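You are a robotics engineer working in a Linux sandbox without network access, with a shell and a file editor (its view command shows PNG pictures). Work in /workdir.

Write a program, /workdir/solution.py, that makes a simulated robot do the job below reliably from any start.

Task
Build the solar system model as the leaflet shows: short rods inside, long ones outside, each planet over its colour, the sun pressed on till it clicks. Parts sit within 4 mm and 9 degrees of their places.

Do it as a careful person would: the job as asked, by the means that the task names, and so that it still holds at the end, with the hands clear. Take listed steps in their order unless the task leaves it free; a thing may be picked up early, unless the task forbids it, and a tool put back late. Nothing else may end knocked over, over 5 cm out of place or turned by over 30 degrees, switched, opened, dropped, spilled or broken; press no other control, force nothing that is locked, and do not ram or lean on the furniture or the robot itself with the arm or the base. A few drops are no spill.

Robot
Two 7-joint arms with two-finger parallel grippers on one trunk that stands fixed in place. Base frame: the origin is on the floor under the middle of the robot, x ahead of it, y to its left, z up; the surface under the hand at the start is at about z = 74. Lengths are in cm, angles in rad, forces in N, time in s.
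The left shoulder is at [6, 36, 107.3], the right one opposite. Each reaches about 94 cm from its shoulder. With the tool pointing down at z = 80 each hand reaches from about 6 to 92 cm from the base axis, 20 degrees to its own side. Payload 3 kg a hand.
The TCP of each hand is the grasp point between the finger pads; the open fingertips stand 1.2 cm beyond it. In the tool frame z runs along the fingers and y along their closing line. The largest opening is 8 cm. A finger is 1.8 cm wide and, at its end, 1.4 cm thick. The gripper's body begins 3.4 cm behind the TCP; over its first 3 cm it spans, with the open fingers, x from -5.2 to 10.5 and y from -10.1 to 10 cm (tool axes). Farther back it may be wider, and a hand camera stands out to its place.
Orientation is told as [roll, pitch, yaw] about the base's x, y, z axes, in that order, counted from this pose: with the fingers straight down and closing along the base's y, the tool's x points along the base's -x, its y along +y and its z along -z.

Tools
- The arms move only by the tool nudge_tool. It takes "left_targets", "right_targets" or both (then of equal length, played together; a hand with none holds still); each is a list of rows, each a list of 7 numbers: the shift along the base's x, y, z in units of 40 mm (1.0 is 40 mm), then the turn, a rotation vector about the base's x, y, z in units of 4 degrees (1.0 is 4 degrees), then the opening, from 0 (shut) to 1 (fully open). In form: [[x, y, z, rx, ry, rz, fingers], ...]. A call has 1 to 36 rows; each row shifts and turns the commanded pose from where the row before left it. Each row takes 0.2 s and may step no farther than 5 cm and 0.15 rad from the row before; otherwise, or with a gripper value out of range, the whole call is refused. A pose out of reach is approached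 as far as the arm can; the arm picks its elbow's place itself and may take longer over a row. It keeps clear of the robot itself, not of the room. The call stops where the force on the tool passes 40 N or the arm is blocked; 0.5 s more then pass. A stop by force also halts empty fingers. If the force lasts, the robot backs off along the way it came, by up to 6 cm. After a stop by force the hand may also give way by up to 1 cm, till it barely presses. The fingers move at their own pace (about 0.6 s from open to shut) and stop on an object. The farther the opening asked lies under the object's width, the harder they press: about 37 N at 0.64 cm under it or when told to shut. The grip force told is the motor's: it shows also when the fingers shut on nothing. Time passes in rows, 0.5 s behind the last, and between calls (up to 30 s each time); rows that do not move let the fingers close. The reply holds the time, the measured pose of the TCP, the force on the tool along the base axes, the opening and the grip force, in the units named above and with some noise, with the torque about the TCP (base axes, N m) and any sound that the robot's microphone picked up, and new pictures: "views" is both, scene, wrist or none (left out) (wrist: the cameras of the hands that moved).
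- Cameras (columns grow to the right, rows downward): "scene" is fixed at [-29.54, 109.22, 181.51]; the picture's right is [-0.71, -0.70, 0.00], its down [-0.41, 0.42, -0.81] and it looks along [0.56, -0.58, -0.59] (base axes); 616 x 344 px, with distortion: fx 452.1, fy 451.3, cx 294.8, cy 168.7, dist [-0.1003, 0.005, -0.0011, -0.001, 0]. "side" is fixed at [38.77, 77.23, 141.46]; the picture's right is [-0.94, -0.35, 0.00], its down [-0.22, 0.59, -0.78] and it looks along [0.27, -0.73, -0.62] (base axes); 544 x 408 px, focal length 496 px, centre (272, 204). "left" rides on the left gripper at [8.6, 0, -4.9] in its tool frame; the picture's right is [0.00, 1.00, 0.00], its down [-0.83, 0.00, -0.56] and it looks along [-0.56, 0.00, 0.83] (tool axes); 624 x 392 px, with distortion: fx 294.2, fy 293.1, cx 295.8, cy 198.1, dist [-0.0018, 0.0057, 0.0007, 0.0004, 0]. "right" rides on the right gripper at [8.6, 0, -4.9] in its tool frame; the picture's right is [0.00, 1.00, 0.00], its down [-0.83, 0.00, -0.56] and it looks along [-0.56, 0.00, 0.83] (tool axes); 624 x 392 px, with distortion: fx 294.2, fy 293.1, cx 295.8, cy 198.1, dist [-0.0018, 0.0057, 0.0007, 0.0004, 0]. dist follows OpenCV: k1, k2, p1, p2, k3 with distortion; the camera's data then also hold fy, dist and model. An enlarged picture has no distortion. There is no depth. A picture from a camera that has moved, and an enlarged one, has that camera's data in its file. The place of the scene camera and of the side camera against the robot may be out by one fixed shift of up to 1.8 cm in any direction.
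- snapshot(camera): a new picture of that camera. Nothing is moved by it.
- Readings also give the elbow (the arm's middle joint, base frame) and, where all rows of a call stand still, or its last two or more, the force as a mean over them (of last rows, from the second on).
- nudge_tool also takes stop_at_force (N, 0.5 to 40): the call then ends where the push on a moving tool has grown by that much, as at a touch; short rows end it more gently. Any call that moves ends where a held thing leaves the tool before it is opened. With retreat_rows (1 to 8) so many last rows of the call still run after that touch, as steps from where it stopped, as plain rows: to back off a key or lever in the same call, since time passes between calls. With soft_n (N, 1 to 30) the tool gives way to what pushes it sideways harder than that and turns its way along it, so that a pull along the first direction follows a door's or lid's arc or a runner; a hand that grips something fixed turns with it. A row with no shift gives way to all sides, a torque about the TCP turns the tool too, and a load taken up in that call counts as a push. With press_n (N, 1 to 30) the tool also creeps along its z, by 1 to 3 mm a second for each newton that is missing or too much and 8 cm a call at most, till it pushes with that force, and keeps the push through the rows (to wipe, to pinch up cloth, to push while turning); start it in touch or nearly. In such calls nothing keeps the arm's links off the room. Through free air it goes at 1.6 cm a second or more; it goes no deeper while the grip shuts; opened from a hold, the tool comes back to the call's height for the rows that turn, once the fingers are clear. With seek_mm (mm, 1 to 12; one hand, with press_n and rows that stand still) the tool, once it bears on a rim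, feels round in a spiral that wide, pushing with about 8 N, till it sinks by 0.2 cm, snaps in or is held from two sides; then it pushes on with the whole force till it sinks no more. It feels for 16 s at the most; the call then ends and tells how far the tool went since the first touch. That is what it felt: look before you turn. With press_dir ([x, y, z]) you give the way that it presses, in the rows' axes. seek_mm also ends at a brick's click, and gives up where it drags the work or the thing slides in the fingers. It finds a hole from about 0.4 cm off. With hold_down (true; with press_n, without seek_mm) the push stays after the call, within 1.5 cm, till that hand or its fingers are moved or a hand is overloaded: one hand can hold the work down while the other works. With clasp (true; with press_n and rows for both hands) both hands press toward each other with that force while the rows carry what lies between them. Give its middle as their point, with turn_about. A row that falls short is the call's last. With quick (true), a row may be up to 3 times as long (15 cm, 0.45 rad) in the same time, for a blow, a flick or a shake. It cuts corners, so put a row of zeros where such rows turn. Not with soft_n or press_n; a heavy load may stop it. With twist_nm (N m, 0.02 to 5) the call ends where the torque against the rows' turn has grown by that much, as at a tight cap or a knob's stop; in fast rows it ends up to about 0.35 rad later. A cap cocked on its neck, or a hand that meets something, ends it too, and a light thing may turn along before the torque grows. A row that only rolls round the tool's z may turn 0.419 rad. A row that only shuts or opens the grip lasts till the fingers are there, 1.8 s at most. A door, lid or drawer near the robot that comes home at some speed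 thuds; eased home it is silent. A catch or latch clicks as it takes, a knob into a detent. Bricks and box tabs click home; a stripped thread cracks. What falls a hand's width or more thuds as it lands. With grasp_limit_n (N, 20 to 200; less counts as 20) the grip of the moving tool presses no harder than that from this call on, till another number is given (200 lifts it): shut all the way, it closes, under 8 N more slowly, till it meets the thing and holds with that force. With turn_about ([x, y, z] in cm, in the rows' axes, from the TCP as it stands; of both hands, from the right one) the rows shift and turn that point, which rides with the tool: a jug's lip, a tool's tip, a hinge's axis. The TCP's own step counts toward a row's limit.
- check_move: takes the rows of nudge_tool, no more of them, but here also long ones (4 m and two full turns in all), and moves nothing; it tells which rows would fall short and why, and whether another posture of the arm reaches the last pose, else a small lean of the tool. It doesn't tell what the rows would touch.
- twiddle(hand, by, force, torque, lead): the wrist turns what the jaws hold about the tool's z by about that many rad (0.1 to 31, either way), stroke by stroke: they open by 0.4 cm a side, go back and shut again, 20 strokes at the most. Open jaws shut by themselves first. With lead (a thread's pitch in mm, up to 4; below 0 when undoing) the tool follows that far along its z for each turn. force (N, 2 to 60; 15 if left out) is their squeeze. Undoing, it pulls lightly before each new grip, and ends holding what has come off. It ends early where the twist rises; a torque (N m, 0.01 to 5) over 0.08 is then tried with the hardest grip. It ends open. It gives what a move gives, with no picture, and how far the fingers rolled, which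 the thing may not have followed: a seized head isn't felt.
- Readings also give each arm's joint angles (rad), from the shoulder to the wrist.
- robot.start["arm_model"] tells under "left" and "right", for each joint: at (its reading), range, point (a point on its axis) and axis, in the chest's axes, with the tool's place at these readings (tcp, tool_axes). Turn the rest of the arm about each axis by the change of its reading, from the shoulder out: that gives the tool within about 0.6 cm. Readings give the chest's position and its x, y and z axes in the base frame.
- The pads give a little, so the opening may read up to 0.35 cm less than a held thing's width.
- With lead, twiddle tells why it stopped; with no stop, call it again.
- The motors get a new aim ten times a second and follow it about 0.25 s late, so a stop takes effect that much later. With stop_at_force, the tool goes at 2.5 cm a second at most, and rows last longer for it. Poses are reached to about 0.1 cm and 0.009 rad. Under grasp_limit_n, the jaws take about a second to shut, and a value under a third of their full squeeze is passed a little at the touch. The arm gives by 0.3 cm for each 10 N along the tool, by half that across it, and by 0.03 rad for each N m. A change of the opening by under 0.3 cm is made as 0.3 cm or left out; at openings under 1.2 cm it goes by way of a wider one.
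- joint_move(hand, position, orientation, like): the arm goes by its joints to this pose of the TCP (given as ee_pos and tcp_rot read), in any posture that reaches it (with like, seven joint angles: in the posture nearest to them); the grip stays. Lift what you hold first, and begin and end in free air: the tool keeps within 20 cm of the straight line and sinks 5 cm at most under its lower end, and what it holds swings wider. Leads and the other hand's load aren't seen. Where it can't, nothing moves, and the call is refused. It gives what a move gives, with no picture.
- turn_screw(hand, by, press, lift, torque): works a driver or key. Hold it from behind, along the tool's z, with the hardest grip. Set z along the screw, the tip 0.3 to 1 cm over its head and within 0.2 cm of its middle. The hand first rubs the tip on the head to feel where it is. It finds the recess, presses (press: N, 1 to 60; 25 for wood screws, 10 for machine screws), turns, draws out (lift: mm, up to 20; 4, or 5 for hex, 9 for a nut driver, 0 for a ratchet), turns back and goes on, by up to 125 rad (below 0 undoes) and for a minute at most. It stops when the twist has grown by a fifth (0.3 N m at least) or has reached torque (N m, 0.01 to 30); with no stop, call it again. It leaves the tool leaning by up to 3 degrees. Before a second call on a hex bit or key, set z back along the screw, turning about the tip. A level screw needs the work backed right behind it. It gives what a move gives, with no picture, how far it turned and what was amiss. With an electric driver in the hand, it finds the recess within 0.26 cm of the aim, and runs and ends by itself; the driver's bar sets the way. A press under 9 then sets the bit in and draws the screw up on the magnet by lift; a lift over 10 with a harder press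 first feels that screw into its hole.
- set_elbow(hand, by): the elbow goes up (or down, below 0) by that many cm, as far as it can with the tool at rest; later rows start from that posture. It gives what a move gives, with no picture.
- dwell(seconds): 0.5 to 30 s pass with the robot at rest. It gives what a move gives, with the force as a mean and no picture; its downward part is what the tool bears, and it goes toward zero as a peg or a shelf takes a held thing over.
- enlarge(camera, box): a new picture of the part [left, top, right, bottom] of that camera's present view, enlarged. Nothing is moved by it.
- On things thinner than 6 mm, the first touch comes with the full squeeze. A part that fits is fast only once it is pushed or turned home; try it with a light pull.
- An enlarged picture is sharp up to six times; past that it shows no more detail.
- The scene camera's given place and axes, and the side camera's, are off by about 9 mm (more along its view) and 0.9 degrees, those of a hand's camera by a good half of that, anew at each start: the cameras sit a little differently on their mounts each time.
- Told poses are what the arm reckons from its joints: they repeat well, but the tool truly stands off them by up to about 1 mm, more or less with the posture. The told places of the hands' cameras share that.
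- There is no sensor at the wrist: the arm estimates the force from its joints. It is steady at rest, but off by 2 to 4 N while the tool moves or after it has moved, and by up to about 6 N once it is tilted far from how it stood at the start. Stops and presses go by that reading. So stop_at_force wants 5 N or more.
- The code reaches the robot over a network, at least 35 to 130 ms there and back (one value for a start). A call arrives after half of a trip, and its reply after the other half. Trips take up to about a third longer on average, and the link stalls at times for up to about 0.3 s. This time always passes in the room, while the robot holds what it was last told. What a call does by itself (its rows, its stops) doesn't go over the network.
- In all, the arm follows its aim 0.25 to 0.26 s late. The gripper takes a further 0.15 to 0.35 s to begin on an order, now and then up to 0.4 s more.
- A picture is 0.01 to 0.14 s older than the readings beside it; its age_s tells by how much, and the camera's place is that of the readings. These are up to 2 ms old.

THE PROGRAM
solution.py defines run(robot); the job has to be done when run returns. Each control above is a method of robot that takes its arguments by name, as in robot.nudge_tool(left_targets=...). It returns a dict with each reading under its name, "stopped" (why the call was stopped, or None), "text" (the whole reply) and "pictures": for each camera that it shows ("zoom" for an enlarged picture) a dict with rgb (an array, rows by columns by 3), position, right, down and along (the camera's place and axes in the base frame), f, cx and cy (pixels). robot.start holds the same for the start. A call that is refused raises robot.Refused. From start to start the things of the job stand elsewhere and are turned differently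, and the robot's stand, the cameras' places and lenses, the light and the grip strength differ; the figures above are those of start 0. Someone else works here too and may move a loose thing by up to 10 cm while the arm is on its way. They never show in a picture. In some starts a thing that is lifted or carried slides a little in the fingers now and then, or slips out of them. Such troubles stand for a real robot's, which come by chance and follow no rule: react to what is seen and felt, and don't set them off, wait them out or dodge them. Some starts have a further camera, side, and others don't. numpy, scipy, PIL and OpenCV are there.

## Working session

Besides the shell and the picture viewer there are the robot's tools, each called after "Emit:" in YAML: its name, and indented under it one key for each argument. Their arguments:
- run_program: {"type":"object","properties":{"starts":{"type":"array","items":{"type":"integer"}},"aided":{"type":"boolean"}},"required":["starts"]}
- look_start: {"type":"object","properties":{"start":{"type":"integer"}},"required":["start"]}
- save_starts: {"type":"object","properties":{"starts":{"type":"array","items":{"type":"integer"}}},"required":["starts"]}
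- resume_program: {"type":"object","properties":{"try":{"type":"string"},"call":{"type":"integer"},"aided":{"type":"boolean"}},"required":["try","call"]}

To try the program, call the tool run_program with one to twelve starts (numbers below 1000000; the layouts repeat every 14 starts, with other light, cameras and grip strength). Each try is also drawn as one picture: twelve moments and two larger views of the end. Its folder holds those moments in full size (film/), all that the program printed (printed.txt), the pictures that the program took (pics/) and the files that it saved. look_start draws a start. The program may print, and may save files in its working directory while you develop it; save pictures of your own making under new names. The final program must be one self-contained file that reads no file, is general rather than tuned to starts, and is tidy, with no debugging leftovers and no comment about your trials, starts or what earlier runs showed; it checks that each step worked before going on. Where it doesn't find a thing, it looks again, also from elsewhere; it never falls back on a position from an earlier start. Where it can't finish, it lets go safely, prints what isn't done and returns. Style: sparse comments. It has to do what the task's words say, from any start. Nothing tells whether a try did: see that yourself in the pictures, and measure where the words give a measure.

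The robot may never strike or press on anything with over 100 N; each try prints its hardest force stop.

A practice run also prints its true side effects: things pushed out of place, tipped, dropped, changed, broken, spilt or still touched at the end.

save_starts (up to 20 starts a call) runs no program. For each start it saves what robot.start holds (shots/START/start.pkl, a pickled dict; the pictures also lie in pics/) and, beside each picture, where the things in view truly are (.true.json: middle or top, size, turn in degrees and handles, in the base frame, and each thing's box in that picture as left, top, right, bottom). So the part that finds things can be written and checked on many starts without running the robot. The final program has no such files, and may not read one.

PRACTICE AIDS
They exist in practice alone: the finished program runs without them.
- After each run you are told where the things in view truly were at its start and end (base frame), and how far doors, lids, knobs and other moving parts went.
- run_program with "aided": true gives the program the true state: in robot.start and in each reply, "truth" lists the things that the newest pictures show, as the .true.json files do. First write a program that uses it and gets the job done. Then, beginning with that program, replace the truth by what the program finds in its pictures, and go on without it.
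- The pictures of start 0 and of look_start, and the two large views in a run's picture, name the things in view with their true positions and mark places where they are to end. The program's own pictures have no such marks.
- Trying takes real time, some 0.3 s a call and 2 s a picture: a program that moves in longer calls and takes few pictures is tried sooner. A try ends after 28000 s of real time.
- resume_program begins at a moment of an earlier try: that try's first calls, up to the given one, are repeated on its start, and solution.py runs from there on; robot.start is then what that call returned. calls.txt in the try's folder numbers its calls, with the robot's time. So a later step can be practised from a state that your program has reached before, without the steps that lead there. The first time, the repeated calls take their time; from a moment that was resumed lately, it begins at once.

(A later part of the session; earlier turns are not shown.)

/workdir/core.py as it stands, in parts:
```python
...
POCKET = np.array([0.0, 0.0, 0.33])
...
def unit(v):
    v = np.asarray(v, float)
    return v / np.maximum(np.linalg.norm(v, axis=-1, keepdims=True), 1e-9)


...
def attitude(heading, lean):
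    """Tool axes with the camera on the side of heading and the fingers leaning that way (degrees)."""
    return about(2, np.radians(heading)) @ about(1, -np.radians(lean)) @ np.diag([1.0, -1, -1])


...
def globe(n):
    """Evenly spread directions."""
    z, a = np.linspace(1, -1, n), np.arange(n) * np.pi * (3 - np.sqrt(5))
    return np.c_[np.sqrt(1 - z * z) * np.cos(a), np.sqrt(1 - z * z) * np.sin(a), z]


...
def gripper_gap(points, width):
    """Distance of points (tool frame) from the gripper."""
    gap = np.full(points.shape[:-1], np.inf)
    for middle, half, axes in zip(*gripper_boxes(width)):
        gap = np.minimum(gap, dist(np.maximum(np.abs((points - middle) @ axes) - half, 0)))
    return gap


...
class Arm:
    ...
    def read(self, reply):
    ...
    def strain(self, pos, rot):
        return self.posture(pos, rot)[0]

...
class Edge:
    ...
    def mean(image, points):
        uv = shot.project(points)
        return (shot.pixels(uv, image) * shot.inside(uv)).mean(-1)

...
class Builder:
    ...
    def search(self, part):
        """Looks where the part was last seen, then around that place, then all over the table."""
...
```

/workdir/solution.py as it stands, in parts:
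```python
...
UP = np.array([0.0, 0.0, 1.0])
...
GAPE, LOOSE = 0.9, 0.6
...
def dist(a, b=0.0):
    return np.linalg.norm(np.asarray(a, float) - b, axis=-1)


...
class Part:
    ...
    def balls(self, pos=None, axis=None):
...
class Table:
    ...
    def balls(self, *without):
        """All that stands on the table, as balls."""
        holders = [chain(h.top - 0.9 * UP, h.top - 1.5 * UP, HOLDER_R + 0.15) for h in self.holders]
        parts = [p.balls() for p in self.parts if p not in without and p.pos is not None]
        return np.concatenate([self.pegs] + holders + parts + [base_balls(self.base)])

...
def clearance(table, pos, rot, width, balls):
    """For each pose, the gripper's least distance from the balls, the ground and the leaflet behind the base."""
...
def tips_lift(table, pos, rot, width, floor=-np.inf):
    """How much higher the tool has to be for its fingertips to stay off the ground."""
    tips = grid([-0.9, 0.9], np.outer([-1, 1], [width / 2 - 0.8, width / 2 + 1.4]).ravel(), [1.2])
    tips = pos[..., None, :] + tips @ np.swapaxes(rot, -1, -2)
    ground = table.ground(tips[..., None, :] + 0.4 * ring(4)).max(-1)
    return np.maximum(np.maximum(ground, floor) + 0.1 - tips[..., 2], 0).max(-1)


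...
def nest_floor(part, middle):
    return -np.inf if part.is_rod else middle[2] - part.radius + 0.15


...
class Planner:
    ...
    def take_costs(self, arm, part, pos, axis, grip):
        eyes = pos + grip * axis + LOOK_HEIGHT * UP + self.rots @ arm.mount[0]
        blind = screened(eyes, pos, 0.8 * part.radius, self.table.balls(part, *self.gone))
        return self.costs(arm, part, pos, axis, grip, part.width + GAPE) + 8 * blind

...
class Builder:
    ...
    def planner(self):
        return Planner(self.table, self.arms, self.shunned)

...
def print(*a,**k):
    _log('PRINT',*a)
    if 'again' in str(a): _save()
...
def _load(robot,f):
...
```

```bash
cd /workdir; f(){ awk -F'[#\\]]' -v a=$2 -v b=$3 '$2>=a && $2<=b' runs/036_start$1/log.txt | grep -v "stopped in row\|fit_base\|sight" | cut -c1-170; }; echo 64; f 64 386 500; echo 68; f 68 315 660
```

```text
64
[727s #386] HARNESS drop Earth [74.95, 5.33, 87.12]
[730s #388] PRINT Earth slipped from the fingers; trying again
[730s #389]   TRUTH Earth [67.5, 5.7, 77.9] [1.0, 1.0, 1.0] tilt 83 believed None
[733s #391]     loose_poses [(np.float64(0.74), '[67.53, 5.7, 77.76]', '[0.0, 0.0, 1.0]'), (np.float64(0.59), '[67.93, 5.7, 79.51]', '[0.0, 0.0, 1.0]')]
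[735s #394]     measure_ball Earth [-0.06, 0.02, 0.0] 0.97
[735s #394]     axis_of None
[735s #394]   SEARCH Earth [67.47, 5.73, 77.71] [0.0, 0.0, 1.0]
[735s #395] PLAN Earth [67.47, 5.73, 77.71] tilt 0 left rod 2 [77.84, 3.67, 81.81] -98/35 -90/35 early 0.15 cost 6.8
[740s #398]     measure_ball Earth [-0.04, -0.02, 0.12] 0.98
[740s #398]     axis_of None
[749s #403]   took 2.98 [-0.03, 0.0, 0.35] [0.58, 0.0, -0.82]
[753s #406]   TRUTH Earth held [0.06, 0.01, 0.05] tilt 83 believed 0
[753s #406]     measure_ball Earth [-0.06, 0.0, 0.03] 0.88
[753s #406]     roll_of 3.6 0.52
[753s #406]     axis_of None
[753s #406]   held [-0.01, 0.06, 0.32] [0.58, 0.0, -0.82]
[824s #454] PRINT Earth does not go down; trying again
[836s #459]   TRUTH Earth held [-0.11, 0.15, -0.04] tilt 90 believed 101
[836s #459]     measure_ball Earth [-0.07, 0.36, -0.1] 0.75
[849s #466]   TRUTH Earth held [0.2, 0.28, 0.01] tilt 90 believed 85
[849s #466]     measure_ball Earth [0.3, 0.05, 0.01] 0.63
[862s #473]   TRUTH Earth held [-0.18, 0.07, 0.0] tilt 90 believed 85
[862s #473]     measure_ball Earth [-0.24, 0.08, 0.01] 0.63
[874s #480]   TRUTH Earth held [-0.1, 0.25, 0.05] tilt 90 believed 61
[874s #480]     measure_ball Earth [-0.05, 0.64, 0.09] 0.81
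[874s #480]   examine [-0.01, 0.06, 0.32] [-0.0, 1.0, 0.0] False
[881s #483] PLAN Earth [69.53, -1.91, 95.9] tilt 90 left holder None [68.57, 17.14, 76.51] 90/-25 90/25 early 0.00 cost 51.6
[886s #486]   TRUTH Earth held [-0.21, 0.14, 0.29] tilt 90 believed 90
[886s #486]     measure_ball Earth [0.02, 0.01, -0.05] 0.91
[886s #486]     roll_of 8.6 0.50
[886s #486]     axis_of None
[886s #486]   held [-0.02, 0.08, 0.37] [0.07, 0.99, -0.12]
[892s #491]     call left [68.48, 17.1, 78.27] [0.6, 0.7, 0.1] 2.94 
[896s #494]     measure_ball Earth [0.03, -0.03, -0.2] 0.98
[896s #494]     axis_of None
[896s #494]   seated Earth [0.02, 0.07, 0.0] 82 
[896s #495] PLAN Earth [68.58, 17.21, 78.0] tilt 82 left flat None [73.53, 6.6, 76.31] 0/-30 -68/50 early 0.00 cost 19.0
[911s #498]     measure_ball Earth [-0.1, -0.1, -0.21] 0.94
[911s #498]     axis_of 86.2 vs 167.2
[911s #498] PRINT Earth lies otherwise than it did; trying again
[911s #499] PLAN Earth [68.48, 17.11, 77.79] tilt 86 left flat None [75.03, 20.1, 74.51] 0/55 38/-25 early 0.00 cost 20.3
68
[602s #315] PRINT Venus slipped from the fingers; trying again
[602s #316]   TRUTH Venus [88.7, 12.3, 75.9] [5.5, 25.63, -5.61] tilt 73 believed 0
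[615s #320]     measure_ball Venus [-0.99, 0.08, -0.05] 0.33
[618s #323]     loose_poses [(np.float64(0.55), '[88.69, 12.4, 75.82]', '[0.0, 0.0, 1.0]'), (np.float64(0.44), '[88.49, 11.0, 77.57]', '[0.0, 0.0, 1.0]')]
[628s #328]     measure_ball Venus [0.03, -0.09, 0.0] 0.96
[628s #328]     axis_of None
[628s #328]   SEARCH Venus [88.72, 12.3, 75.77] [0.0, 0.0, 1.0]
[628s #329] PLAN Venus [88.72, 12.3, 75.77] tilt 0 left flat None [65.99, 4.5, 74.52] -30/25 -60/25 early 0.00 cost 16.4
[637s #332]     measure_ball Venus [-0.0, -0.04, 0.07] 0.94
[637s #332]     axis_of None
[646s #337]   took 2.73 [0.0, 0.0, 0.39] [0.42, -0.0, -0.91]
[660s #342]   TRUTH Venus held [-0.06, -0.11, 0.05] tilt 73 believed 0
[660s #342]     measure_ball Venus [-0.01, 0.0, 0.03] 0.92
[660s #342]     roll_of 0.0 0.80
[660s #342]     axis_of None
[660s #342]   held [0.01, 0.01, 0.36] [0.42, -0.0, -0.91]
[665s #345]     call left [65.94, 4.55, 76.14] [1.6, 0.3, 0.3] 2.73 
[666s #346]   TRUTH Venus [66.0, 4.4, 75.9] [-0.01, -0.01, -0.02] tilt 73 believed 0
[672s #350]     measure_ball Venus [0.0, -0.02, 0.08] 0.97
[672s #350]     axis_of None
[687s #355] PLAN Venus [65.99, 4.48, 75.77] tilt 0 right rod 1 [83.2, -13.33, 81.82] 142/20 98/20 early 0.15 cost 6.9
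[701s #360]     measure_ball Venus [-0.01, -0.07, 0.11] 0.97
[701s #360]     axis_of None
[710s #365]   took 2.73 [0.0, 0.0, 0.38] [0.34, -0.0, -0.94]
[715s #368]   TRUTH Venus held [-0.03, 0.09, 0.08] tilt 73 believed 0
[715s #368]     measure_ball Venus [0.02, 0.01, -0.02] 0.86
[715s #368]     roll_of 1.2 0.81
[715s #368]     axis_of None
[715s #368]   held [-0.0, 0.02, 0.41] [0.34, -0.0, -0.94]
[790s #418] PRINT Venus does not go down; trying again
[803s #423]   TRUTH Venus held [0.14, -0.04, -0.03] tilt 104 believed 85
[803s #423]     measure_ball Venus [0.09, -0.16, -0.06] 0.73
[816s #430]   TRUTH Venus held [0.16, -0.02, -0.02] tilt 98 believed 70
[816s #430]     measure_ball Venus [0.13, -0.11, 0.02] 0.62
[829s #437]   TRUTH Venus held [0.09, -0.09, 0.05] tilt 99 believed 70
[829s #437]     measure_ball Venus [0.04, -0.22, 0.03] 0.64
[842s #444]   TRUTH Venus held [0.07, -0.02, 0.01] tilt 89 believed 45
[842s #444]     measure_ball Venus [0.07, -0.37, 0.05] 0.81
[842s #444]   examine [-0.0, 0.02, 0.41] [-0.0, 1.0, 0.0] False
[850s #447] PLAN Venus [69.45, -4.48, 95.82] tilt 90 right holder None [68.65, 12.04, 76.52] -90/-25 -45/20 early 0.00 cost 52.2
[855s #450]   TRUTH Venus held [0.19, 0.1, 0.2] tilt 72 believed 90
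[855s #450]     measure_ball Venus [0.02, 0.01, -0.01] 0.85
[855s #450]     roll_of 0.0 0.79
[855s #450]     axis_of None
[855s #450]   held [-0.0, 0.0, 0.42] [0.0, 1.0, 0.0]
[859s #453]     call right [68.52, 12.09, 78.24] [0.8, -0.9, 0.9] 2.73 
[860s #454]   TRUTH Venus [68.6, 12.1, 77.7] [0.05, 0.18, -0.15] tilt 71 believed 90
[862s #456]     measure_ball Venus [-0.1, -0.06, -0.22] 0.90
[862s #456]     axis_of None
[862s #456]   seated Venus [-0.01, -0.14, 0.0] 90 
[879s #459] PLAN Venus [68.64, 11.9, 77.85] tilt 90 left flat None [65.99, 4.5, 74.52] 45/60 120/-30 early 0.00 cost 24.5
[886s #462]     measure_ball Venus [-0.02, 0.21, -0.18] 0.94
[886s #462]     axis_of None
[893s #466]   TRUTH Venus [68.6, 12.0, 77.8] [0.06, -0.04, -0.05] tilt 71 believed 90
[895s #467]   took 2.7 [0.01, -0.0, 0.33] [-0.49, -0.0, -0.87]
[901s #470]   TRUTH Venus held [0.03, -0.12, -0.12] tilt 156 believed 0
[901s #470]     measure_ball Venus [0.05, 0.03, 0.0] 0.68
[901s #470]     roll_of 4.5 0.71
[901s #470]     axis_of None
[901s #470]   held [0.01, 0.06, 0.33] [-0.49, -0.0, -0.87]
[906s #473]     call left [65.85, 4.53, 76.25] [-0.2, 0.9, 2.1] 2.7 
[908s #474]   TRUTH Venus [66.1, 4.3, 76.0] [0.12, -0.12, -0.05] tilt 153 believed 0
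[914s #478]     measure_ball Venus [0.08, -0.22, 0.14] 0.97
[914s #478]     axis_of 158.1 vs 158.1
[925s #481] PLAN Venus [66.07, 4.28, 75.96] tilt 158 right socket 5 [68.97, -2.92, 77.82] 120/-30 -38/65 early 0.00 cost 55.7
[940s #486]     measure_ball Venus [-0.04, -0.1, 0.01] 0.86
[940s #486]     axis_of None
[949s #491]   took 2.67 [0.01, 0.0, 0.38] [0.77, 0.12, 0.63]
[958s #495]   TRUTH Venus held [-0.08, 0.09, 0.06] tilt 66 believed 64
[958s #495]     measure_ball Venus [-0.02, 0.01, -0.05] 0.85
[958s #495]     roll_of 4.4 0.72
[958s #495]     axis_of None
[958s #495]   held [-0.04, 0.0, 0.39] [0.77, 0.12, 0.63]
[964s #500]     call right [68.82, -2.74, 79.46] [-1.6, -2.4, 3.2] 2.67 
[966s #501]   TRUTH Venus [71.9, -6.5, 77.8] [2.76, -3.49, -1.5] tilt 92 believed 64
[968s #502]   TRUTH Venus [72.1, -6.5, 77.7] [3.07, -3.52, -1.49] tilt 84 believed 64
[968s #503]     measure_ball Venus [-0.18, 0.43, -0.0] 0.13
[968s #503] PRINT Venus is not where it was; trying again
[972s #506]     loose_poses [(np.float64(0.76), '[72.29, -6.6, 77.62]', '[0.0, 0.0, 1.0]'), (np.float64(0.61), '[72.09, -6.4, 79.37]', '[0.0, 0.0, 1.0]')]
[974s #509]     measure_ball Venus [-0.18, -0.0, 0.0] 0.96
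[974s #509]     axis_of None
[974s #509]   SEARCH Venus [72.11, -6.6, 77.57] [0.0, 0.0, 1.0]
[974s #510] PLAN Venus [72.11, -6.6, 77.57] tilt 0 right rod 1 [83.2, -13.33, 81.82] -45/45 90/45 early 0.15 cost 14.7
[978s #513]     measure_ball Venus [0.06, -0.04, 0.15] 0.92
[978s #513]     axis_of None
[988s #518]   took 2.64 [-0.05, -0.0, 0.41] [0.71, 0.0, -0.71]
[1000s #523]   TRUTH Venus held [0.02, -0.11, 0.08] tilt 81 believed 0
[1000s #523]     measure_ball Venus [0.03, -0.02, 0.09] 0.75
[1000s #523]     roll_of 3.6 0.65
[1000s #523]     axis_of None
[1000s #523]   held [-0.0, 0.03, 0.33] [0.75, -0.01, -0.66]
[1001s #526]   TRUTH Venus held [0.03, -0.07, -0.05] tilt 85 believed 0
[1001s #526]     measure_ball Venus [0.0, -0.0, 0.0] 0.72
[1001s #526]     roll_of 0.9 0.63
[1001s #526]     axis_of None
[1001s #526]   held [-0.0, 0.03, 0.33] [0.75, -0.01, -0.66]
[1080s #581] PRINT Venus does not go down; trying again
[1093s #586]   TRUTH Venus held [0.06, 0.07, 0.14] tilt 30 believed 114
[1093s #586]     measure_ball Venus [0.03, -0.09, 0.01] 0.76
[1106s #593]   TRUTH Venus held [0.02, 0.05, 0.26] tilt 17 believed 99
[1106s #593]     measure_ball Venus [0.01, -0.39, 0.06] 0.65
[1119s #600]   TRUTH Venus held [0.1, -0.04, 0.24] tilt 17 believed 99
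[1119s #600]     measure_ball Venus [0.1, -0.62, 0.09] 0.68
[1132s #607]   TRUTH Venus held [0.09, 0.25, 0.22] tilt 12 believed 74
[1132s #607]     measure_ball Venus [0.06, -0.0, 0.16] 0.79
[1132s #607]   examine [-0.0, 0.03, 0.33] [0.0, 1.0, -0.0] False
[1139s #610] PLAN Venus [69.42, -4.62, 95.85] tilt 90 right holder None [68.65, 12.04, 76.52] -90/-25 -45/20 early 0.00 cost 52.2
[1145s #613]   TRUTH Venus held [-0.08, 0.27, 0.18] tilt 55 believed 90
[1145s #613]     measure_ball Venus [-0.02, -0.0, 0.07] 0.68
[1145s #613]     roll_of 2.6 0.60
[1145s #613]     axis_of None
[1145s #613]   held [0.01, 0.05, 0.26] [0.0, 1.0, -0.0]
[1150s #617]     call right [68.65, 12.17, 78.09] [1.3, -1.1, 0.9] 2.64 
[1151s #618]   TRUTH Venus [68.5, 12.1, 77.7] [-0.12, 0.1, -0.15] tilt 56 believed 90
[1153s #620]     measure_ball Venus [-0.17, -0.03, -0.23] 0.93
[1153s #620]     axis_of None
[1153s #620]   seated Venus [-0.07, -0.11, 0.0] 90 
[1171s #623] PLAN Venus [68.58, 11.93, 77.85] tilt 90 left flat None [65.99, 4.5, 74.52] 45/60 120/-30 early 0.00 cost 26.0
[1179s #626]     measure_ball Venus [-0.03, 0.22, -0.2] 0.93
[1179s #626]     axis_of None
[1186s #630]   TRUTH Venus [68.5, 12.1, 77.7] [0.01, 0.02, -0.15] tilt 57 believed 90
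[1187s #631]   took 2.73 [0.03, 0.0, 0.39] [-0.5, 0.0, -0.87]
[1193s #634]   TRUTH Venus held [0.04, -0.21, -0.07] tilt 95 believed 0
[1193s #634]     measure_ball Venus [0.06, 0.03, -0.03] 0.63
[1193s #634]     roll_of 5.2 0.62
[1193s #634]     axis_of None
[1193s #634]   held [0.04, 0.07, 0.41] [-0.5, 0.0, -0.87]
[1198s #637]     call left [65.84, 4.55, 76.25] [0.1, -0.2, 1.6] 2.73 
[1200s #638]   TRUTH Venus [66.0, 4.3, 76.0] [0.02, -0.14, 0.03] tilt 94 believed 0
[1207s #642]     measure_ball Venus [0.04, -0.15, 0.12] 0.86
[1207s #642]     axis_of None
[1216s #645] PLAN Venus [66.03, 4.35, 75.77] tilt 0 right rod 1 [83.2, -13.33, 81.82] 135/-5 158/-5 early 1.05 cost 12.5
[1230s #650]     measure_ball Venus [-0.03, -0.1, 0.17] 0.94
[1230s #650]     axis_of None
[1237s #654]   TRUTH Venus [66.0, 4.3, 76.0] [-0.0, 0.05, -0.03] tilt 93 believed 0
[1239s #655]   took 2.7 [0.01, 0.0, 0.33] [-0.08, 0.0, -1.0]
[1244s #658]   TRUTH Venus held [0.05, 0.02, -0.1] tilt 93 believed 0
[1244s #658]     measure_ball Venus [0.01, 0.03, -0.03] 0.82
[1244s #658]     roll_of 2.1 0.48
[1244s #658]     axis_of None
[1244s #658]   held [0.02, 0.03, 0.36] [-0.08, 0.0, -1.0]
```

```bash
cd /workdir; f(){ awk -F'[#\\]]' -v a=$2 -v b=$3 '$2>=a && $2<=b' runs/036_start$1/log.txt | grep -v "stopped in row\|fit_base\|sight\|roll_of\|axis_of None" | cut -c1-150; }; echo 70; f 70 60 520
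```

```text
70
[93s #64]   took 5.58 [-0.01, -0.0, 0.3] [0.42, -0.0, -0.91]
[95s #66] PRINT the sun slipped from the fingers; trying again
[98s #69]     loose_poses [(np.float64(0.76), '[77.54, -19.31, 77.29]', '[0.0, 0.0, 1.0]'), (np.float64(0.59), '[77.94, -19.31, 79.04]', '[0.0, 0.0, 1
[101s #72]     measure_ball the sun [-0.1, 0.01, -0.0] 0.98
[101s #72]     axis_of 148.1 vs 148.1
[101s #72]   SEARCH the sun [77.43, -19.3, 77.43] [0.09, 0.52, -0.85]
[101s #73] PLAN the sun [77.43, -19.3, 77.43] tilt 148 right socket 6 [81.78, -5.99, 77.84] 38/-15 82/75 early 0.00 cost 56.2
[112s #76]     measure_ball the sun [-0.01, 0.16, -0.01] 0.62
[122s #81]   took 5.6 [-0.0, -0.0, 0.33] [0.6, -0.36, 0.72]
[134s #86]     measure_ball the sun [0.12, 0.17, -0.02] 0.96
[146s #93]     measure_ball the sun [0.03, -0.09, -0.07] 0.84
[160s #100]     measure_ball the sun [0.21, -0.18, -0.09] 0.82
[172s #107]     measure_ball the sun [0.1, -0.16, -0.11] 0.89
[172s #107]   examine [-0.0, -0.0, 0.33] [-0.0, 1.0, -0.0] False
[180s #110] PLAN the sun [69.58, 3.04, 95.94] tilt 90 right socket 5 [69.0, 12.15, 77.84] -90/-25 -30/25 early 0.00 cost 51.9
[185s #113]     measure_ball the sun [0.08, 0.01, -0.24] 0.92
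[185s #113]   held [-0.05, -0.04, 0.57] [-0.0, 1.0, 0.0]
[192s #118]     call right [68.85, 12.15, 81.27] [1.3, -1.3, 1.5] 5.58 
[195s #121]     measure_ball the sun [0.45, -0.04, -0.02] 0.91
[195s #121]   seated the sun [0.46, -0.05, 0.0] 90 
[212s #124] PLAN the sun [69.46, 12.1, 80.68] tilt 90 left flat None [67.54, 3.09, 76.34] 60/65 38/-25 early 0.00 cost 14.2
[217s #127]     measure_ball the sun [0.01, 0.08, 0.1] 0.80
[226s #132]   took 5.5 [-0.02, -0.0, 0.26] [-0.42, -0.0, -0.91]
[230s #135]     measure_ball the sun [-0.01, 0.01, 0.02] 0.73
[230s #135]   held [-0.03, -0.02, 0.24] [-0.42, -0.0, -0.91]
[236s #139]     call left [67.64, 3.23, 79.46] [-2.5, 0.4, 5.5] 5.5 
[245s #144]     measure_ball the sun [-0.46, 0.38, 0.14] 0.99
[245s #145] PLAN the sun [67.08, 3.46, 79.04] tilt 0 left pin None [78.54, 6.09, 83.84] 15/20 15/20 early 0.00 cost 2.9
[250s #148]     measure_ball the sun [-0.06, -0.03, 0.0] 0.99
[259s #153]   took 5.65 [0.02, -0.0, 0.34] [0.34, 0.0, -0.94]
[262s #156]     measure_ball the sun [-0.01, -0.0, 0.04] 0.73
[262s #156]   held [0.03, 0.0, 0.3] [0.34, 0.0, -0.94]
[323s #198] PRINT the sun does not go down; trying again
[334s #203]     measure_ball the sun [-0.01, 0.22, -0.09] 0.96
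[346s #210]     measure_ball the sun [0.06, 0.25, -0.09] 0.82
[360s #217]     measure_ball the sun [-0.19, -0.03, -0.0] 0.81
[372s #224]     measure_ball the sun [-0.02, 0.34, -0.07] 0.97
[372s #224]   examine [0.03, 0.0, 0.3] [0.0, 1.0, 0.0] False
[381s #227] PLAN the sun [69.52, 3.08, 95.9] tilt 90 left socket 3 [73.18, -0.9, 77.84] 90/-25 53/20 early 0.00 cost 51.7
[387s #232]     loose_poses [(np.float64(0.85), '[75.34, 2.49, 79.09]', '[0.0, 0.0, 1.0]'), (np.float64(0.57), '[75.14, 2.49, 80.84]', '[0.0, 0.0, 1.0
[389s #235]     measure_ball the sun [0.02, -0.0, 0.0] 0.98
[389s #235]   SEARCH the sun [75.35, 2.48, 79.04] [0.0, 0.0, 1.0]
[395s #238] PLAN the sun [75.35, 2.48, 79.04] tilt 0 right pin None [78.54, 6.09, 83.84] 82/25 23/25 early 0.00 cost 2.8
[410s #243]     measure_ball the sun [-0.11, 0.09, 0.02] 0.97
[420s #248]   took 5.58 [-0.02, -0.0, 0.34] [0.43, -0.0, -0.9]
[433s #254]     measure_ball the sun [0.06, -0.28, 0.04] 0.95
[446s #261]     measure_ball the sun [0.19, -0.15, 0.02] 0.85
[459s #268]     measure_ball the sun [0.02, -0.11, 0.02] 0.78
[472s #275]     measure_ball the sun [0.09, -0.19, 0.03] 0.93
[472s #275]   examine [-0.02, 0.0, 0.34] [0.0, 1.0, 0.0] False
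[479s #278] PLAN the sun [69.55, 2.98, 95.94] tilt 90 right socket 5 [69.0, 12.15, 77.84] -90/-25 -30/25 early 0.00 cost 51.9
[485s #281]     measure_ball the sun [0.04, 0.03, -0.06] 0.88
[485s #281]   held [-0.03, -0.04, 0.4] [0.0, 1.0, -0.0]
[489s #284]     call right [68.92, 12.11, 81.06] [1.3, 0.0, -2.4] 5.58 
[492s #287]     measure_ball the sun [0.05, -0.06, -0.0] 0.93
[492s #287]   seated the sun [0.05, -0.06, 0.0] 90 
[509s #290] PLAN the sun [69.05, 12.09, 80.68] tilt 90 left flat None [67.54, 3.09, 76.34] 60/65 38/-25 early 0.00 cost 13.9
[514s #293]     measure_ball the sun [0.04, 0.1, 0.0] 0.78
[524s #299]   took 5.55 [0.06, 0.0, 0.28] [-0.42, 0.0, -0.91]
[529s #302]     measure_ball the sun [0.01, -0.01, 0.08] 0.72
[529s #302]   held [0.03, 0.01, 0.21] [-0.42, 0.0, -0.91]
[535s #306]     call left [67.57, 3.12, 79.44] [-2.2, -0.2, 5.3] 5.55 
[544s #311]     measure_ball the sun [-0.15, 0.38, 0.14] 0.98
[550s #314] PLAN the sun [67.39, 3.46, 79.04] tilt 0 right pin None [78.54, 6.09, 83.84] 15/20 15/20 early 0.00 cost 3.0
[556s #317]     measure_ball the sun [-0.04, 0.03, 0.0] 0.99
[567s #324]   took 5.47 [0.02, 0.0, 0.28] [0.34, -0.0, -0.94]
[571s #327]     measure_ball the sun [0.02, 0.08, -0.16] 0.94
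[571s #327]   held [0.01, -0.07, 0.45] [0.34, -0.0, -0.94]
[640s #374] PRINT the sun does not go down; trying again
[651s #379]     measure_ball the sun [0.02, -0.45, -0.11] 0.93
[664s #386]     measure_ball the sun [0.23, -0.44, 0.1] 0.79
[664s #386]   examine [0.01, -0.07, 0.45] [-0.14, 0.98, -0.13] True
[671s #389] PLAN the sun [69.45, 3.17, 95.79] tilt 79 right socket 3 [73.18, -0.9, 77.84] -45/-50 -90/0 early 0.00 cost 50.7
[676s #392]     measure_ball the sun [0.01, 0.01, 0.04] 0.92
[676s #392]   held [0.0, -0.07, 0.41] [-0.14, 0.98, -0.13]
[683s #397]     call right [73.09, -1.09, 81.09] [0.2, -1.0, 0.2] 5.46 
[686s #400]     measure_ball the sun [0.77, 0.82, 0.07] 0.00
[686s #400] PRINT the sun is not where it was; trying again
[690s #403]     loose_poses []
[700s #408]     loose_poses []
[709s #413]     loose_poses [(np.float64(0.75), '[73.34, -28.11, 77.29]', '[0.0, 0.0, 1.0]'), (np.float64(0.54), '[73.54, -26.71, 79.04]', '[0.0, 0.0,
[712s #416]     measure_ball the sun [-0.11, 0.01, -0.07] 0.97
[712s #416]   SEARCH the sun [73.22, -28.11, 77.24] [0.0, 0.0, 1.0]
[712s #417] PLAN the sun [73.22, -28.11, 77.24] tilt 0 right pin None [78.54, 6.09, 83.84] -180/25 82/25 early 0.00 cost 8.1
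[719s #420]     measure_ball the sun [-0.11, 0.0, -0.01] 0.94
[729s #425]   took 5.62 [0.04, -0.0, 0.38] [0.42, 0.0, -0.91]
[734s #428]     measure_ball the sun [-0.02, -0.0, 0.02] 0.95
[734s #428]   held [0.04, -0.02, 0.36] [0.42, 0.0, -0.91]
[801s #474] PRINT the sun does not go down; trying again
[814s #479]     measure_ball the sun [0.05, -0.22, 0.03] 0.97
[814s #479]   examine [0.04, -0.02, 0.36] [-0.04, 0.3, -0.95] True
[819s #482] PLAN the sun [69.44, 2.9, 95.91] tilt 64 right pin None [78.54, 6.09, 83.84] -90/-65 160/-3 early 0.00 cost 5.5
[825s #485]     measure_ball the sun [-0.0, -0.01, 0.01] 0.77
[825s #485]   held [0.04, -0.03, 0.34] [-0.04, 0.3, -0.95]
[832s #489]     call right [78.54, 5.94, 85.1] [-0.9, 0.1, 2.1] 5.62 
[837s #494]     call right [78.55, 5.96, 84.94] [3.4, 4.8, 13.1] 5.62 heard: snap
[842s #498]     measure_ball the sun [0.01, -0.05, 0.04] 0.96
[842s #498]   seated the sun [0.05, -0.05, 0.0] 0 
[842s #499] PLAN a short rod [68.58, 27.13, 77.29] tilt 0 right socket 1 [83.26, 1.77, 77.84] 23/45 75/45 early 0.15 cost 8.2
[859s #504]     measure_rod [0.18, 0.14, 0.0] tilt 0.0 0.56
[869s #510]   took 0.69 [-1.42, 0.0, 1.67] [0.71, -0.0, -0.7]
[883s #515]   TRUTH a short rod held [-0.09, -0.25, 0.02] tilt 1 believed 0
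[890s #519]     call right [83.23, 1.7, 81.55] [2.4, 5.4, -1.6] 0.67 
```

```bash
cd /workdir; cat > h_tmp.py <<'E'
import dv,core,pickle
from core import *
np.set_printoptions(precision=2,suppress=True)
import solution as S
B=S._load(None,'runs/036_start70/state66.pkl')
ways=globe(3000)
def vis(eye,r,drop):
    m=POCKET+drop*ways; ok=(ways*unit(eye-m)).sum(-1)>.5
    t=np.linspace(.3,14,40)[:,None,None]
    pts=m+t*unit(eye-m)
    return ok&(gripper_gap(pts,2*r-.25)>0.25).all(0)
for arm in B.arms:
    other=B.arms[1-B.arms.index(arm)]
    V={}
    place=np.r_[78.5-9,0,74+22]; eye=attitude(-90*other.sign,-48); cam=place-eye@(26*other.mount[1][:,2])
    for h in (0,22,45,90,135,158,180,-45,-90,-135):
        for l in (-65,-50,-25,0,20,40,60):
            rot=attitude(-h*arm.sign,l)
            st=max(arm.strain(place+[0,dy,0]-rot@POCKET,rot)[0] for dy in(-5,0,5))
            if st<12: V[h,l]=((cam-place)@rot+POCKET,st)
    for r,drop in((1.095,.8),(1.44,1.25),(2.895,2.7)):
        up=np.array([np.sin(.44),0,-np.cos(.44)])
        left=ways@up<.55
        n0=left.sum()
        own=vis(arm.mount[0],r,drop)
        C={k:vis(v[0],r,drop) for k,v in V.items()}
        cur=left&~np.any([C.get(k,0*own) for k in((90,-65),(45,-50),(135,-50),(90,-25))],0)
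        out=[f'now {cur.sum()/n0:.2f} own {(cur&~own).sum()/n0:.2f} |']
        left=left&~own&~C[90,-65]
        out.append(f'{left.sum()/n0:.2f}')
        for _ in range(6):
            k=max(C,key=lambda k:(C[k]&left).sum()/n0-0.002*V[k][1]); left=left&~C[k]; out.append(f'{k}{V[k][1]:.0f}:{left.sum()/n0:.2f}')
        print(arm.side,r,*out,'rest |y|',np.percentile(abs(ways[left,1]),[10,50]))
    print(sorted(V))
E
python3 h_tmp.py
```

```text
left 1.095 now 0.57 own 0.57 | 0.69 (-90, 40)0:0.46 (90, 0)0:0.27 (-90, 0)1:0.25 (-90, 60)1:0.25 (90, -25)0:0.24 (135, -25)0:0.24 rest |y| [0.8  0.91]
left 1.44 now 0.58 own 0.58 | 0.70 (-90, 40)0:0.47 (90, 0)0:0.28 (-90, 0)1:0.26 (-90, 60)1:0.25 (90, -25)0:0.25 (-90, 20)0:0.25 rest |y| [0.79 0.9 ]
left 2.895 now 0.55 own 0.55 | 0.73 (-90, 40)0:0.50 (90, 0)0:0.32 (-45, 60)2:0.26 (-135, 40)1:0.21 (135, 0)0:0.17 (45, 0)0:0.13 rest |y| [0.88 0.95]
[(-135, -65), (-135, -50), (-135, -25), (-135, 0), (-135, 20), (-135, 40), (-90, 0), (-90, 20), (-90, 40), (-90, 60), (-45, 0), (-45, 20), (-45, 40), (-45, 60), (0, 0), (0, 20), (0, 40), (0, 60), (22, 0), (22, 20), (22, 40), (22, 60), (45, -25), (45, 0), (45, 20), (45, 40), (45, 60), (90, -65), (90, -50), (90, -25), (90, 0), (135, -65), (135, -50), (135, -25), (135, 0), (158, -50), (158, -25), (158, 0), (180, -65), (180, -50), (180, -25), (180, 0)]
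right 1.095 now 0.57 own 0.57 | 0.69 (-90, 40)0:0.46 (90, 0)0:0.27 (-90, 0)1:0.26 (-90, 60)1:0.25 (90, -25)0:0.24 (135, -25)0:0.24 rest |y| [0.8 0.9]
right 1.44 now 0.58 own 0.58 | 0.70 (-90, 40)0:0.47 (90, 0)0:0.28 (-90, 0)1:0.26 (-90, 60)1:0.25 (90, -25)0:0.25 (-90, 20)0:0.25 rest |y| [0.79 0.9 ]
right 2.895 now 0.55 own 0.55 | 0.73 (-90, 40)0:0.50 (90, 0)0:0.32 (-135, 40)1:0.27 (-45, 60)2:0.21 (135, 0)0:0.17 (45, 0)0:0.13 rest |y| [0.88 0.95]
[(-135, -65), (-135, -50), (-135, -25), (-135, 0), (-135, 20), (-135, 40), (-90, 0), (-90, 20), (-90, 40), (-90, 60), (-45, 0), (-45, 20), (-45, 40), (-45, 60), (0, 0), (0, 20), (0, 40), (0, 60), (22, 0), (22, 20), (22, 40), (22, 60), (45, -25), (45, 0), (45, 20), (45, 40), (45, 60), (90, -65), (90, -50), (90, -25), (90, 0), (135, -65), (135, -50), (135, -25), (135, 0), (158, -50), (158, -25), (158, 0), (180, -65), (180, -50), (180, -25), (180, 0)]
```

```bash
cd /workdir; ls runs/036_start74/*.pkl; cat > h_tmp.py <<'E'
import solution as S
from solution import *
np.set_printoptions(precision=2,suppress=True)
B=S._load(None,'runs/036_start74/state863.pkl')
T=B.table; p=T.parts[7]; print(p.pos,p.axis,T.base)
P=B.planner()
for arm in B.arms:
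    pos=p.pos-P.rots@POCKET
    st=arm.strain(pos,P.rots); print(arm.side,dist(p.pos,arm.shoulder),np.isfinite(st).sum(), np.unique(P.leans[np.isfinite(st)]))
    c=P.take_costs(arm,p,p.pos,p.axis,0); print(np.isfinite(c).sum(),c.min())
    k=np.flatnonzero(np.isfinite(st))
    if len(k):
        lift=tips_lift(T,pos[k],P.rots[k],p.width+GAPE,nest_floor(p,p.pos))
        print(np.c_[P.leans[k],st[k],lift,clearance(T,pos[k]+lift[:,None]*UP,P.rots[k],p.width+GAPE,T.balls(p))][:40])
E
python3 h_tmp.py; grep -n "Uranus" runs/036_start74/log.txt | head -8 | cut -c1-200; tail -5 runs/036_start74/printed.txt
```

```text
runs/036_start74/shots.pkl
runs/036_start74/state198.pkl
runs/036_start74/state271.pkl
runs/036_start74/state302.pkl
runs/036_start74/state368.pkl
runs/036_start74/state381.pkl
runs/036_start74/state385.pkl
runs/036_start74/state482.pkl
runs/036_start74/state50.pkl
runs/036_start74/state759.pkl
runs/036_start74/state857.pkl
runs/036_start74/state863.pkl
runs/036_start74/state866.pkl
runs/036_start74/state869.pkl
runs/036_start74/state872.pkl
runs/036_start74/state875.pkl
runs/036_start74/state878.pkl
runs/036_start74/state881.pkl
runs/036_start74/state884.pkl
383:[1389s #759]   TRUTH Uranus [89.2, -7.8, 76.4] [4.47, 0.19, 0.07] tilt 116 believed 0
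386:[1389s #760]   TRUTH Uranus [90.7, -8.2, 76.4] [5.97, -0.21, 0.07] tilt 157 believed 0
388:[1395s #761]   TRUTH Uranus [91.2, -8.6, 76.4] [6.47, -0.61, 0.07] tilt 152 believed 0
452:[1569s #857]     measure_ball Uranus [-0.44, -1.13, -0.0] 0.01
453:[1569s #857] PRINT Uranus is not where it was; trying again
455:[1574s #863]     measure_ball Uranus [0.09, -0.13, -0.0] 0.99
457:[1574s #863]   SEARCH Uranus [91.23, -8.72, 76.38] [-0.02, 0.45, -0.89]
458:[1574s #863]   BLOCKER of Uranus None
cpu 157 done 16
```

```bash
cd /workdir; sed -i 's/^np.set_printoptions/from builtins import print\nnp.set_printoptions/' h_tmp.py; python3 h_tmp.py
```

```text
[91.23 -8.72 76.38] [-0.02  0.45 -0.89] [78.53 11.01 76.34  0.  ]
left 101.10964612579122 0 []
0 inf
right 94.65901467799505 0 []
0 inf
```

```bash
cd /workdir; f(){ awk -F'[#\\]]' -v a=$2 -v b=$3 '$2>=a && $2<=b' runs/036_start$1/log.txt | grep -v "fit_base\|sight\|axis_of None" | cut -c1-135; }; echo 66; f 66 556 574; echo 73; f 73 488 525; echo 64; f 64 786 850; echo 70; f 70 590 609; echo 74; f 74 268 303 | grep -v "stopped in"; f 74 368 386
```

```text
66
[945s #556]     measure_ball Jupiter [0.09, 0.05, 0.26] 0.98
[945s #556]     axis_of 0.5 vs 0.5
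[945s #556]   seated Jupiter [-0.05, 0.11, 0.0] 0 true [0.05, 0.15]
[954s #561]     measure_ball Saturn [0.02, 0.06, 0.0] 0.97
[954s #561]     axis_of 0.2 vs 0.2
[954s #562] PLAN Saturn [76.52, -37.32, 75.71] tilt 0 right rod 5 [68.96, 17.08, 85.31] -45/20 -15/20 early 0.15 cost 10.7
[958s #565]     measure_ball Saturn [-0.05, 0.08, 0.01] 0.89
[958s #565]     axis_of 0.8 vs 0.8
[967s #570]   took 5.65 [0.2, 0.0, -0.15] [0.34, 0.0, -0.94]
[974s #573]   TRUTH Saturn held [0.13, -0.02, 0.11] tilt 1 believed 0
[974s #573]     measure_ball Saturn [-0.07, 0.04, 0.42] 0.54
[974s #573]     roll_of 12.7 0.81
[974s #573]     axis_of 14.2 vs 4.0
[974s #573]   held [0.27, -0.02, -0.57] [0.51, 0.04, -0.86]
[974s #573] PRINT Saturn has turned in the fingers; trying again
[974s #574] PLAN Saturn [68.79, 17.12, 89.31] tilt 11 right rod 5 [68.96, 17.08, 85.31] -15/20 -13/30 early 0.15 cost 0.9
73
[892s #492]     measure_ball Saturn [-0.48, 0.23, -0.14] 0.97
[892s #492]     axis_of 0.3 vs 0.3
[892s #493] PLAN Saturn [85.68, -43.36, 75.73] tilt 0 right rod 5 [69.03, 7.09, 85.33] 60/25 -15/25 early 0.15 cost 13.0
[896s #496]     measure_ball Saturn [-0.03, 0.01, 0.07] 0.94
[896s #496]     axis_of 0.8 vs 0.8
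[907s #502] PRINT the fingers do not get down to Saturn; trying again
[909s #505]     measure_ball Saturn [0.03, -0.02, -0.15] 0.97
[909s #505]     axis_of 0.6 vs 0.6
[909s #506] PLAN Saturn [85.67, -43.4, 75.73] tilt 0 right rod 5 [69.03, 7.09, 85.33] -75/30 -30/30 early 0.15 cost 14.7
[923s #511]     measure_ball Saturn [-0.02, -0.05, -0.0] 0.92
[923s #511]     axis_of 0.6 vs 0.6
[935s #518]   took 5.47 [0.22, 0.0, -0.1] [0.5, 0.0, -0.87]
[942s #521]   TRUTH Saturn held [-0.08, -0.01, 0.16] tilt 0 believed 0
[942s #521]     measure_ball Saturn [-0.02, 0.02, 0.1] 0.94
[942s #521]     roll_of 3.5 0.88
[942s #521]     axis_of 1.2 vs 1.3
[942s #521]   held [0.24, -0.01, -0.19] [0.5, 0.0, -0.87]
64
[1443s #786]     call right [72.34, -48.12, 88.6] [-0.6, -0.3, -2.4] 2.79 stopped in row 7 (right hand): the held thing left the tool; 
[1443s #786] PRINT Saturn slipped from the fingers; trying again
[1443s #787]   TRUTH Saturn [66.6, -45.5, 76.5] [1.0, 1.0, 1.0] tilt 130 believed None
[1446s #788]   TRUTH Saturn [66.6, -45.5, 76.5] [1.0, 1.0, 1.0] tilt 128 believed None
[1446s #789]     loose_poses [(np.float64(0.51), '[66.53, -45.3, 76.36]', '[0.0, 0.0, 1.0]'), (np.float64(0.4), '[65.73, -45.9, 77.51]'
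[1449s #792]     measure_ball Saturn [0.04, -0.17, -0.0] 0.78
[1449s #792]     axis_of 130.1 vs 130.1
[1449s #792]   SEARCH Saturn [66.56, -45.47, 76.51] [0.7, 0.31, -0.64]
[1449s #793] PLAN Saturn [66.56, -45.47, 76.51] tilt 130 right holder None [68.65, -24.38, 76.51] -158/30 -105/15 early 0.00 cost 66.7
[1455s #796]     measure_ball Saturn [-0.57, -0.22, -0.03] 0.64
[1455s #796]     axis_of 151.4 vs 21.3
[1455s #796] PRINT Saturn lies otherwise than it did; trying again
[1455s #797] PLAN Saturn [65.98, -45.69, 76.51] tilt 151 right holder None [68.65, -24.38, 76.51] -150/30 -105/-5 early 0.00 cost 67.4
[1459s #800]     measure_ball Saturn [-0.02, 0.03, 0.0] 0.63
[1459s #800]     axis_of 151.2 vs 1.7
[1467s #804]   TRUTH Saturn [66.6, -45.4, 76.6] [0.59, 0.24, 0.18] tilt 129 believed 151
[1468s #805]   took 5.47 [-0.5, -0.01, 0.67] [-0.86, -0.01, 0.52]
[1473s #808]   TRUTH Saturn held [0.13, 0.38, 0.55] tilt 94 believed 116
[1473s #808]     measure_ball Saturn [-0.54, 0.16, 0.13] 0.49
[1473s #808]     roll_of 26.4 0.61
[1473s #808]     axis_of 114.0 vs 4.3
[1473s #808]   held [-0.52, 0.56, 0.55] [-0.87, 0.27, 0.41]
[1475s #811]   TRUTH Saturn held [0.64, 0.16, 0.43] tilt 94 believed 110
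[1475s #811]     measure_ball Saturn [0.63, -0.07, 0.54] 0.57
[1475s #811]     roll_of 24.9 0.57
[1475s #811]     axis_of 93.2 vs 1.7
[1475s #811]   held [-0.67, -0.07, 0.01] [-0.99, -0.06, 0.16]
[1476s #814]   TRUTH Saturn held [0.08, 0.28, -0.12] tilt 94 believed 94
[1476s #814]     measure_ball Saturn [0.03, -0.01, -0.01] 0.66
[1476s #814]     roll_of 1.5 0.54
[1476s #814]     axis_of 94.0 vs 1.4
[1476s #814]   held [-0.66, -0.11, 0.03] [-0.99, -0.06, 0.16]
[1482s #819]     call right [68.37, -25.05, 79.21] [1.3, 1.4, 0.5] 5.45 stopped in row 6 (right hand): the force on the tool changed by
[1484s #821] PRINT Saturn does not go down; trying again
[1484s #822] PLAN Saturn [68.44, -24.44, 80.09] tilt 94 right holder None [68.65, -24.38, 76.51] -105/-5 -75/15 early 0.00 cost 58.0
[1490s #825]   TRUTH Saturn held [-0.15, 0.13, -0.27] tilt 114 believed 114
[1490s #825]     measure_ball Saturn [-0.2, -0.06, -0.04] 0.58
[1490s #825]     roll_of 6.4 0.66
[1490s #825]     axis_of 116.4 vs 1.8
[1490s #825]   held [-0.67, 0.1, 0.07] [-0.98, 0.05, 0.2]
[1495s #829]     call right [68.97, -25.05, 78.84] [2.3, -2.8, 0.7] 5.45 
[1496s #830]   TRUTH Saturn [68.5, -24.4, 78.3] [-0.18, -0.01, -0.25] tilt 109 believed 117
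[1498s #832]     measure_ball Saturn [-0.12, 0.08, 0.01] 0.56
[1498s #832]     axis_of 106.5 vs 13.2
[1498s #832]   seated Saturn [-0.12, 0.08, 0.0] 106 
[1511s #835] PLAN Saturn [68.52, -24.3, 78.43] tilt 106 left flat None [67.53, -6.9, 76.31] -82/50 -165/-40 early 0.00 cost 25.7
[1528s #840]     measure_ball Saturn [-0.01, -0.18, -0.26] 0.71
[1528s #840]     axis_of 109.8 vs 3.4
[1537s #845]   took 5.64 [-0.53, 0.01, 0.03] [-0.86, 0.01, -0.5]
[1543s #848]   TRUTH Saturn held [0.01, 0.05, 0.03] tilt 18 believed 18
[1543s #848]     measure_ball Saturn [-0.0, -0.01, 0.05] 0.34
[1543s #848]     roll_of 2.1 0.76
[1543s #848]   held [-0.55, 0.0, -0.0] [-0.86, 0.01, -0.5]
[1546s #850]     call left [67.19, -6.95, 78.0] [2.9, -0.1, 1.9] 5.64 
70
[1025s #593]     measure_rod [0.04, -0.01, 0.0] tilt 0.0 0.88
[1025s #593]   seated a short rod [0.0, 0.0, 0.0] 0 true [0.0, -0.0]
[1029s #596]     measure_ball Mercury [0.01, -0.03, 0.0] 0.94
[1029s #597] PLAN Mercury [85.54, 25.46, 75.34] tilt 0 left rod 0 [73.34, 6.08, 81.84] 45/15 0/15 early 0.15 cost 6.3
[1033s #600]     measure_ball Mercury [-0.05, -0.08, 0.01] 0.89
[1042s #605]   took 1.95 [-0.16, 0.0, 0.73] [0.26, -0.0, -0.97]
[1048s #608]   TRUTH Mercury held [0.07, -0.03, 0.22] tilt 1 believed 0
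[1048s #608]     measure_ball Mercury [-0.05, -0.05, 0.28] 0.66
[1048s #608]     roll_of 11.6 0.60
[1048s #608]   held [-0.13, 0.05, 0.44] [0.44, -0.05, -0.9]
[1048s #608] PRINT Mercury has turned in the fingers; trying again
[1048s #609] PLAN Mercury [73.25, 6.06, 84.71] tilt 12 left rod 0 [73.34, 6.08, 81.84] 0/15 3/26 early 0.15 cost 3.0
74
[431s #271] PRINT Mercury does not go down; trying again
[442s #276]   TRUTH Mercury held [0.02, 0.03, 0.01] tilt 9 believed 80
[442s #276]     measure_ball Mercury [-0.0, 0.21, -0.12] 0.46
[454s #283]   TRUTH Mercury held [0.09, 0.02, -0.01] tilt 24 believed 65
[454s #283]     measure_ball Mercury [0.2, -0.05, -0.01] 0.60
[468s #290]   TRUTH Mercury held [0.03, 0.09, 0.06] tilt 24 believed 65
[468s #290]     measure_ball Mercury [-0.14, -0.02, -0.0] 0.64
[481s #297]   TRUTH Mercury held [0.15, -0.02, 0.13] tilt 50 believed 40
[481s #297]     measure_ball Mercury [0.08, 0.29, 0.04] 0.59
[481s #297]   examine [-0.06, -0.01, 0.64] [0.0, 1.0, -0.0] False
[491s #300] PLAN Mercury [69.46, 5.42, 95.65] tilt 90 left socket 5 [69.0, 17.07, 77.84] 90/-25 150/5 early 0.00 cost 52.7
[493s #302] PRINT Mercury slipped from the fingers; trying again
[493s #303]   TRUTH Mercury [67.0, 15.1, 77.4] [1.0, 1.0, 1.0] tilt 81 believed None
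[605s #368] PRINT Mercury does not go down; trying again
[605s #369]     check right hand would fall short: row 28, 29, 30, 31, 32, 33, 34 (row 28: joint 5, 6, 7 at its end (1 is at the should
[619s #375]   TRUTH Mercury held [0.13, -0.04, -0.34] tilt 88 believed 130
[619s #375]     measure_ball Mercury [-0.82, -0.08, 0.01] 0.36
[631s #381]     call left [66.26, 38.74, 102.56] [-0.7, -1.7, 0.0] 7.94 heard: thud | stopped in row 11 (right hand): the held thing le
[631s #381] PRINT the left hand fell short; trying again
[637s #385] PRINT Mercury slipped from the fingers; trying again
[637s #386]   TRUTH Mercury [67.4, 5.8, 77.4] [1.0, 1.0, 1.0] tilt 137 believed None
```

```bash
cd /workdir; cat > h_tmp.py <<'E'
import re,glob,numpy as np
np.set_printoptions(precision=2,suppress=True)
from collections import defaultdict
S=defaultdict(list)
for run in sorted(glob.glob('runs/036_start*')):
    L=open(run+'/log.txt').read().split('\n')
    for i,l in enumerate(L):
        m=re.search(r'#(\d+)\]   TRUTH (\w+) held (\[.*?\]) tilt (\d+) believed (\d+)',l)
        if m and 'measure_ball' in L[i+1] and 'roll_of' in L[i+2]:
            d=np.array(eval(m[3])); c=re.search(r'(\[[^#]*?\]) ([\d.]+)$',L[i+1].split('measure_ball')[1]); v=np.array(eval(c[1]))
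            S[m[2]].append((*d,*(d-v),float(c[2])))
            if np.linalg.norm(d-v)>.27: print(run[5:],m[1],m[2],d,v,c[2],'tilt',m[4],m[5],L[i+2].split('roll_of')[1],L[i+3].split('axis_of')[1])
for k,A in S.items():
    A=np.array(A); print(k,len(A),'before',np.sqrt((A[:,:3]**2).mean(0)),'after',np.sqrt((A[:,3:6]**2).mean(0)),A[:,3:6].mean(0),'score',np.percentile(A[:,6],[0,25,50]))
E
python3 h_tmp.py; python3 dv.py 036_start66 565,573 2 1; cp /tmp/m.png /tmp/a.png;  python3 dv.py 036_start64 796,808 2 1; python3 -c "
from PIL import Image
a=Image.open('/tmp/a.png');b=Image.open('/tmp/m.png')
m=Image.new('RGB',(a.width,a.height+b.height));m.paste(a,(0,0));m.paste(b,(0,a.height));m.save('/tmp/m.png')"
```

```text
036_start64 196 Mercury [0.27 0.01 0.09] [ 0.03  0.07 -0.15] 0.66 tilt 4 0  27.1 0.67  None
036_start64 486 Earth [-0.21  0.14  0.29] [ 0.02  0.01 -0.05] 0.91 tilt 90 90  8.6 0.50  None
036_start64 715 Jupiter [ 0.35  1.25 -0.72] [ 0.15  0.36 -1.31] 0.60 tilt 7 0  27.5 0.38  16.4 vs 16.4
036_start64 808 Saturn [0.13 0.38 0.55] [-0.54  0.16  0.13] 0.49 tilt 94 116  26.4 0.61  114.0 vs 4.3
036_start64 814 Saturn [ 0.08  0.28 -0.12] [ 0.03 -0.01 -0.01] 0.66 tilt 94 94  1.5 0.54  94.0 vs 1.4
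036_start64 825 Saturn [-0.15  0.13 -0.27] [-0.2  -0.06 -0.04] 0.58 tilt 114 114  6.4 0.66  116.4 vs 1.8
036_start66 573 Saturn [ 0.13 -0.02  0.11] [-0.07  0.04  0.42] 0.54 tilt 1 0  12.7 0.81  14.2 vs 4.0
036_start67 207 Mercury [-0.14  0.23  0.11] [-0.01  0.01 -0.05] 0.76 tilt 90 90  3.7 0.43  None
036_start68 450 Venus [0.19 0.1  0.2 ] [ 0.02  0.01 -0.01] 0.85 tilt 72 90  0.0 0.79  None
036_start68 613 Venus [-0.08  0.27  0.18] [-0.02 -0.    0.07] 0.68 tilt 55 90  2.6 0.60  None
036_start68 746 Venus [-0.19 -0.08  0.05] [-0.07 -0.06 -0.26] 0.81 tilt 4 0  6.0 0.67  None
036_start69 436 Saturn [-0.19  0.27 -0.04] [0.05 0.12 0.33] 0.58 tilt 1 0  5.6 0.79  6.8 vs 3.4
036_start70 898 Jupiter [ 0.11 -0.    0.12] [-0.   -0.11 -0.14] 0.74 tilt 0 0  8.8 0.94  4.1 vs 0.9
036_start74 526 Venus [ 0.12  0.24 -0.1 ] [0.02 0.01 0.05] 0.80 tilt 74 74  3.3 0.62  None
036_start74 780 Jupiter [-0.06  0.   -0.24] [ 0.01 -0.05  0.1 ] 0.75 tilt 59 57  12.1 0.93  57.8 vs 1.5
036_start74 801 Jupiter [ 0.16  0.25 -0.1 ] [-0.06  0.05 -0.01] 0.70 tilt 0 0  24.5 0.95  1.4 vs 1.3
Mercury 23 before [0.1  0.08 0.17] after [0.09 0.08 0.12] [-0.    0.02  0.08] score [0.51 0.66 0.73]
Venus 32 before [0.08 0.11 0.11] after [0.07 0.1  0.1 ] [-0.01  0.    0.05] score [0.63 0.76 0.83]
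Earth 17 before [0.07 0.07 0.16] after [0.08 0.07 0.13] [-0.02  0.    0.1 ] score [0.73 0.88 0.9 ]
Mars 15 before [0.08 0.05 0.16] after [0.07 0.05 0.1 ] [-0.04  0.03  0.09] score [0.75 0.85 0.88]
Jupiter 21 before [0.11 0.29 0.2 ] after [0.09 0.22 0.19] [0.04 0.04 0.06] score [0.6  0.74 0.81]
Saturn 19 before [0.17 0.14 0.19] after [0.18 0.12 0.17] [ 0.03  0.06 -0.01] score [0.34 0.58 0.72]
Uranus 11 before [0.04 0.04 0.13] after [0.04 0.05 0.1 ] [-0.02  0.01  0.09] score [0.82 0.95 0.96]
```

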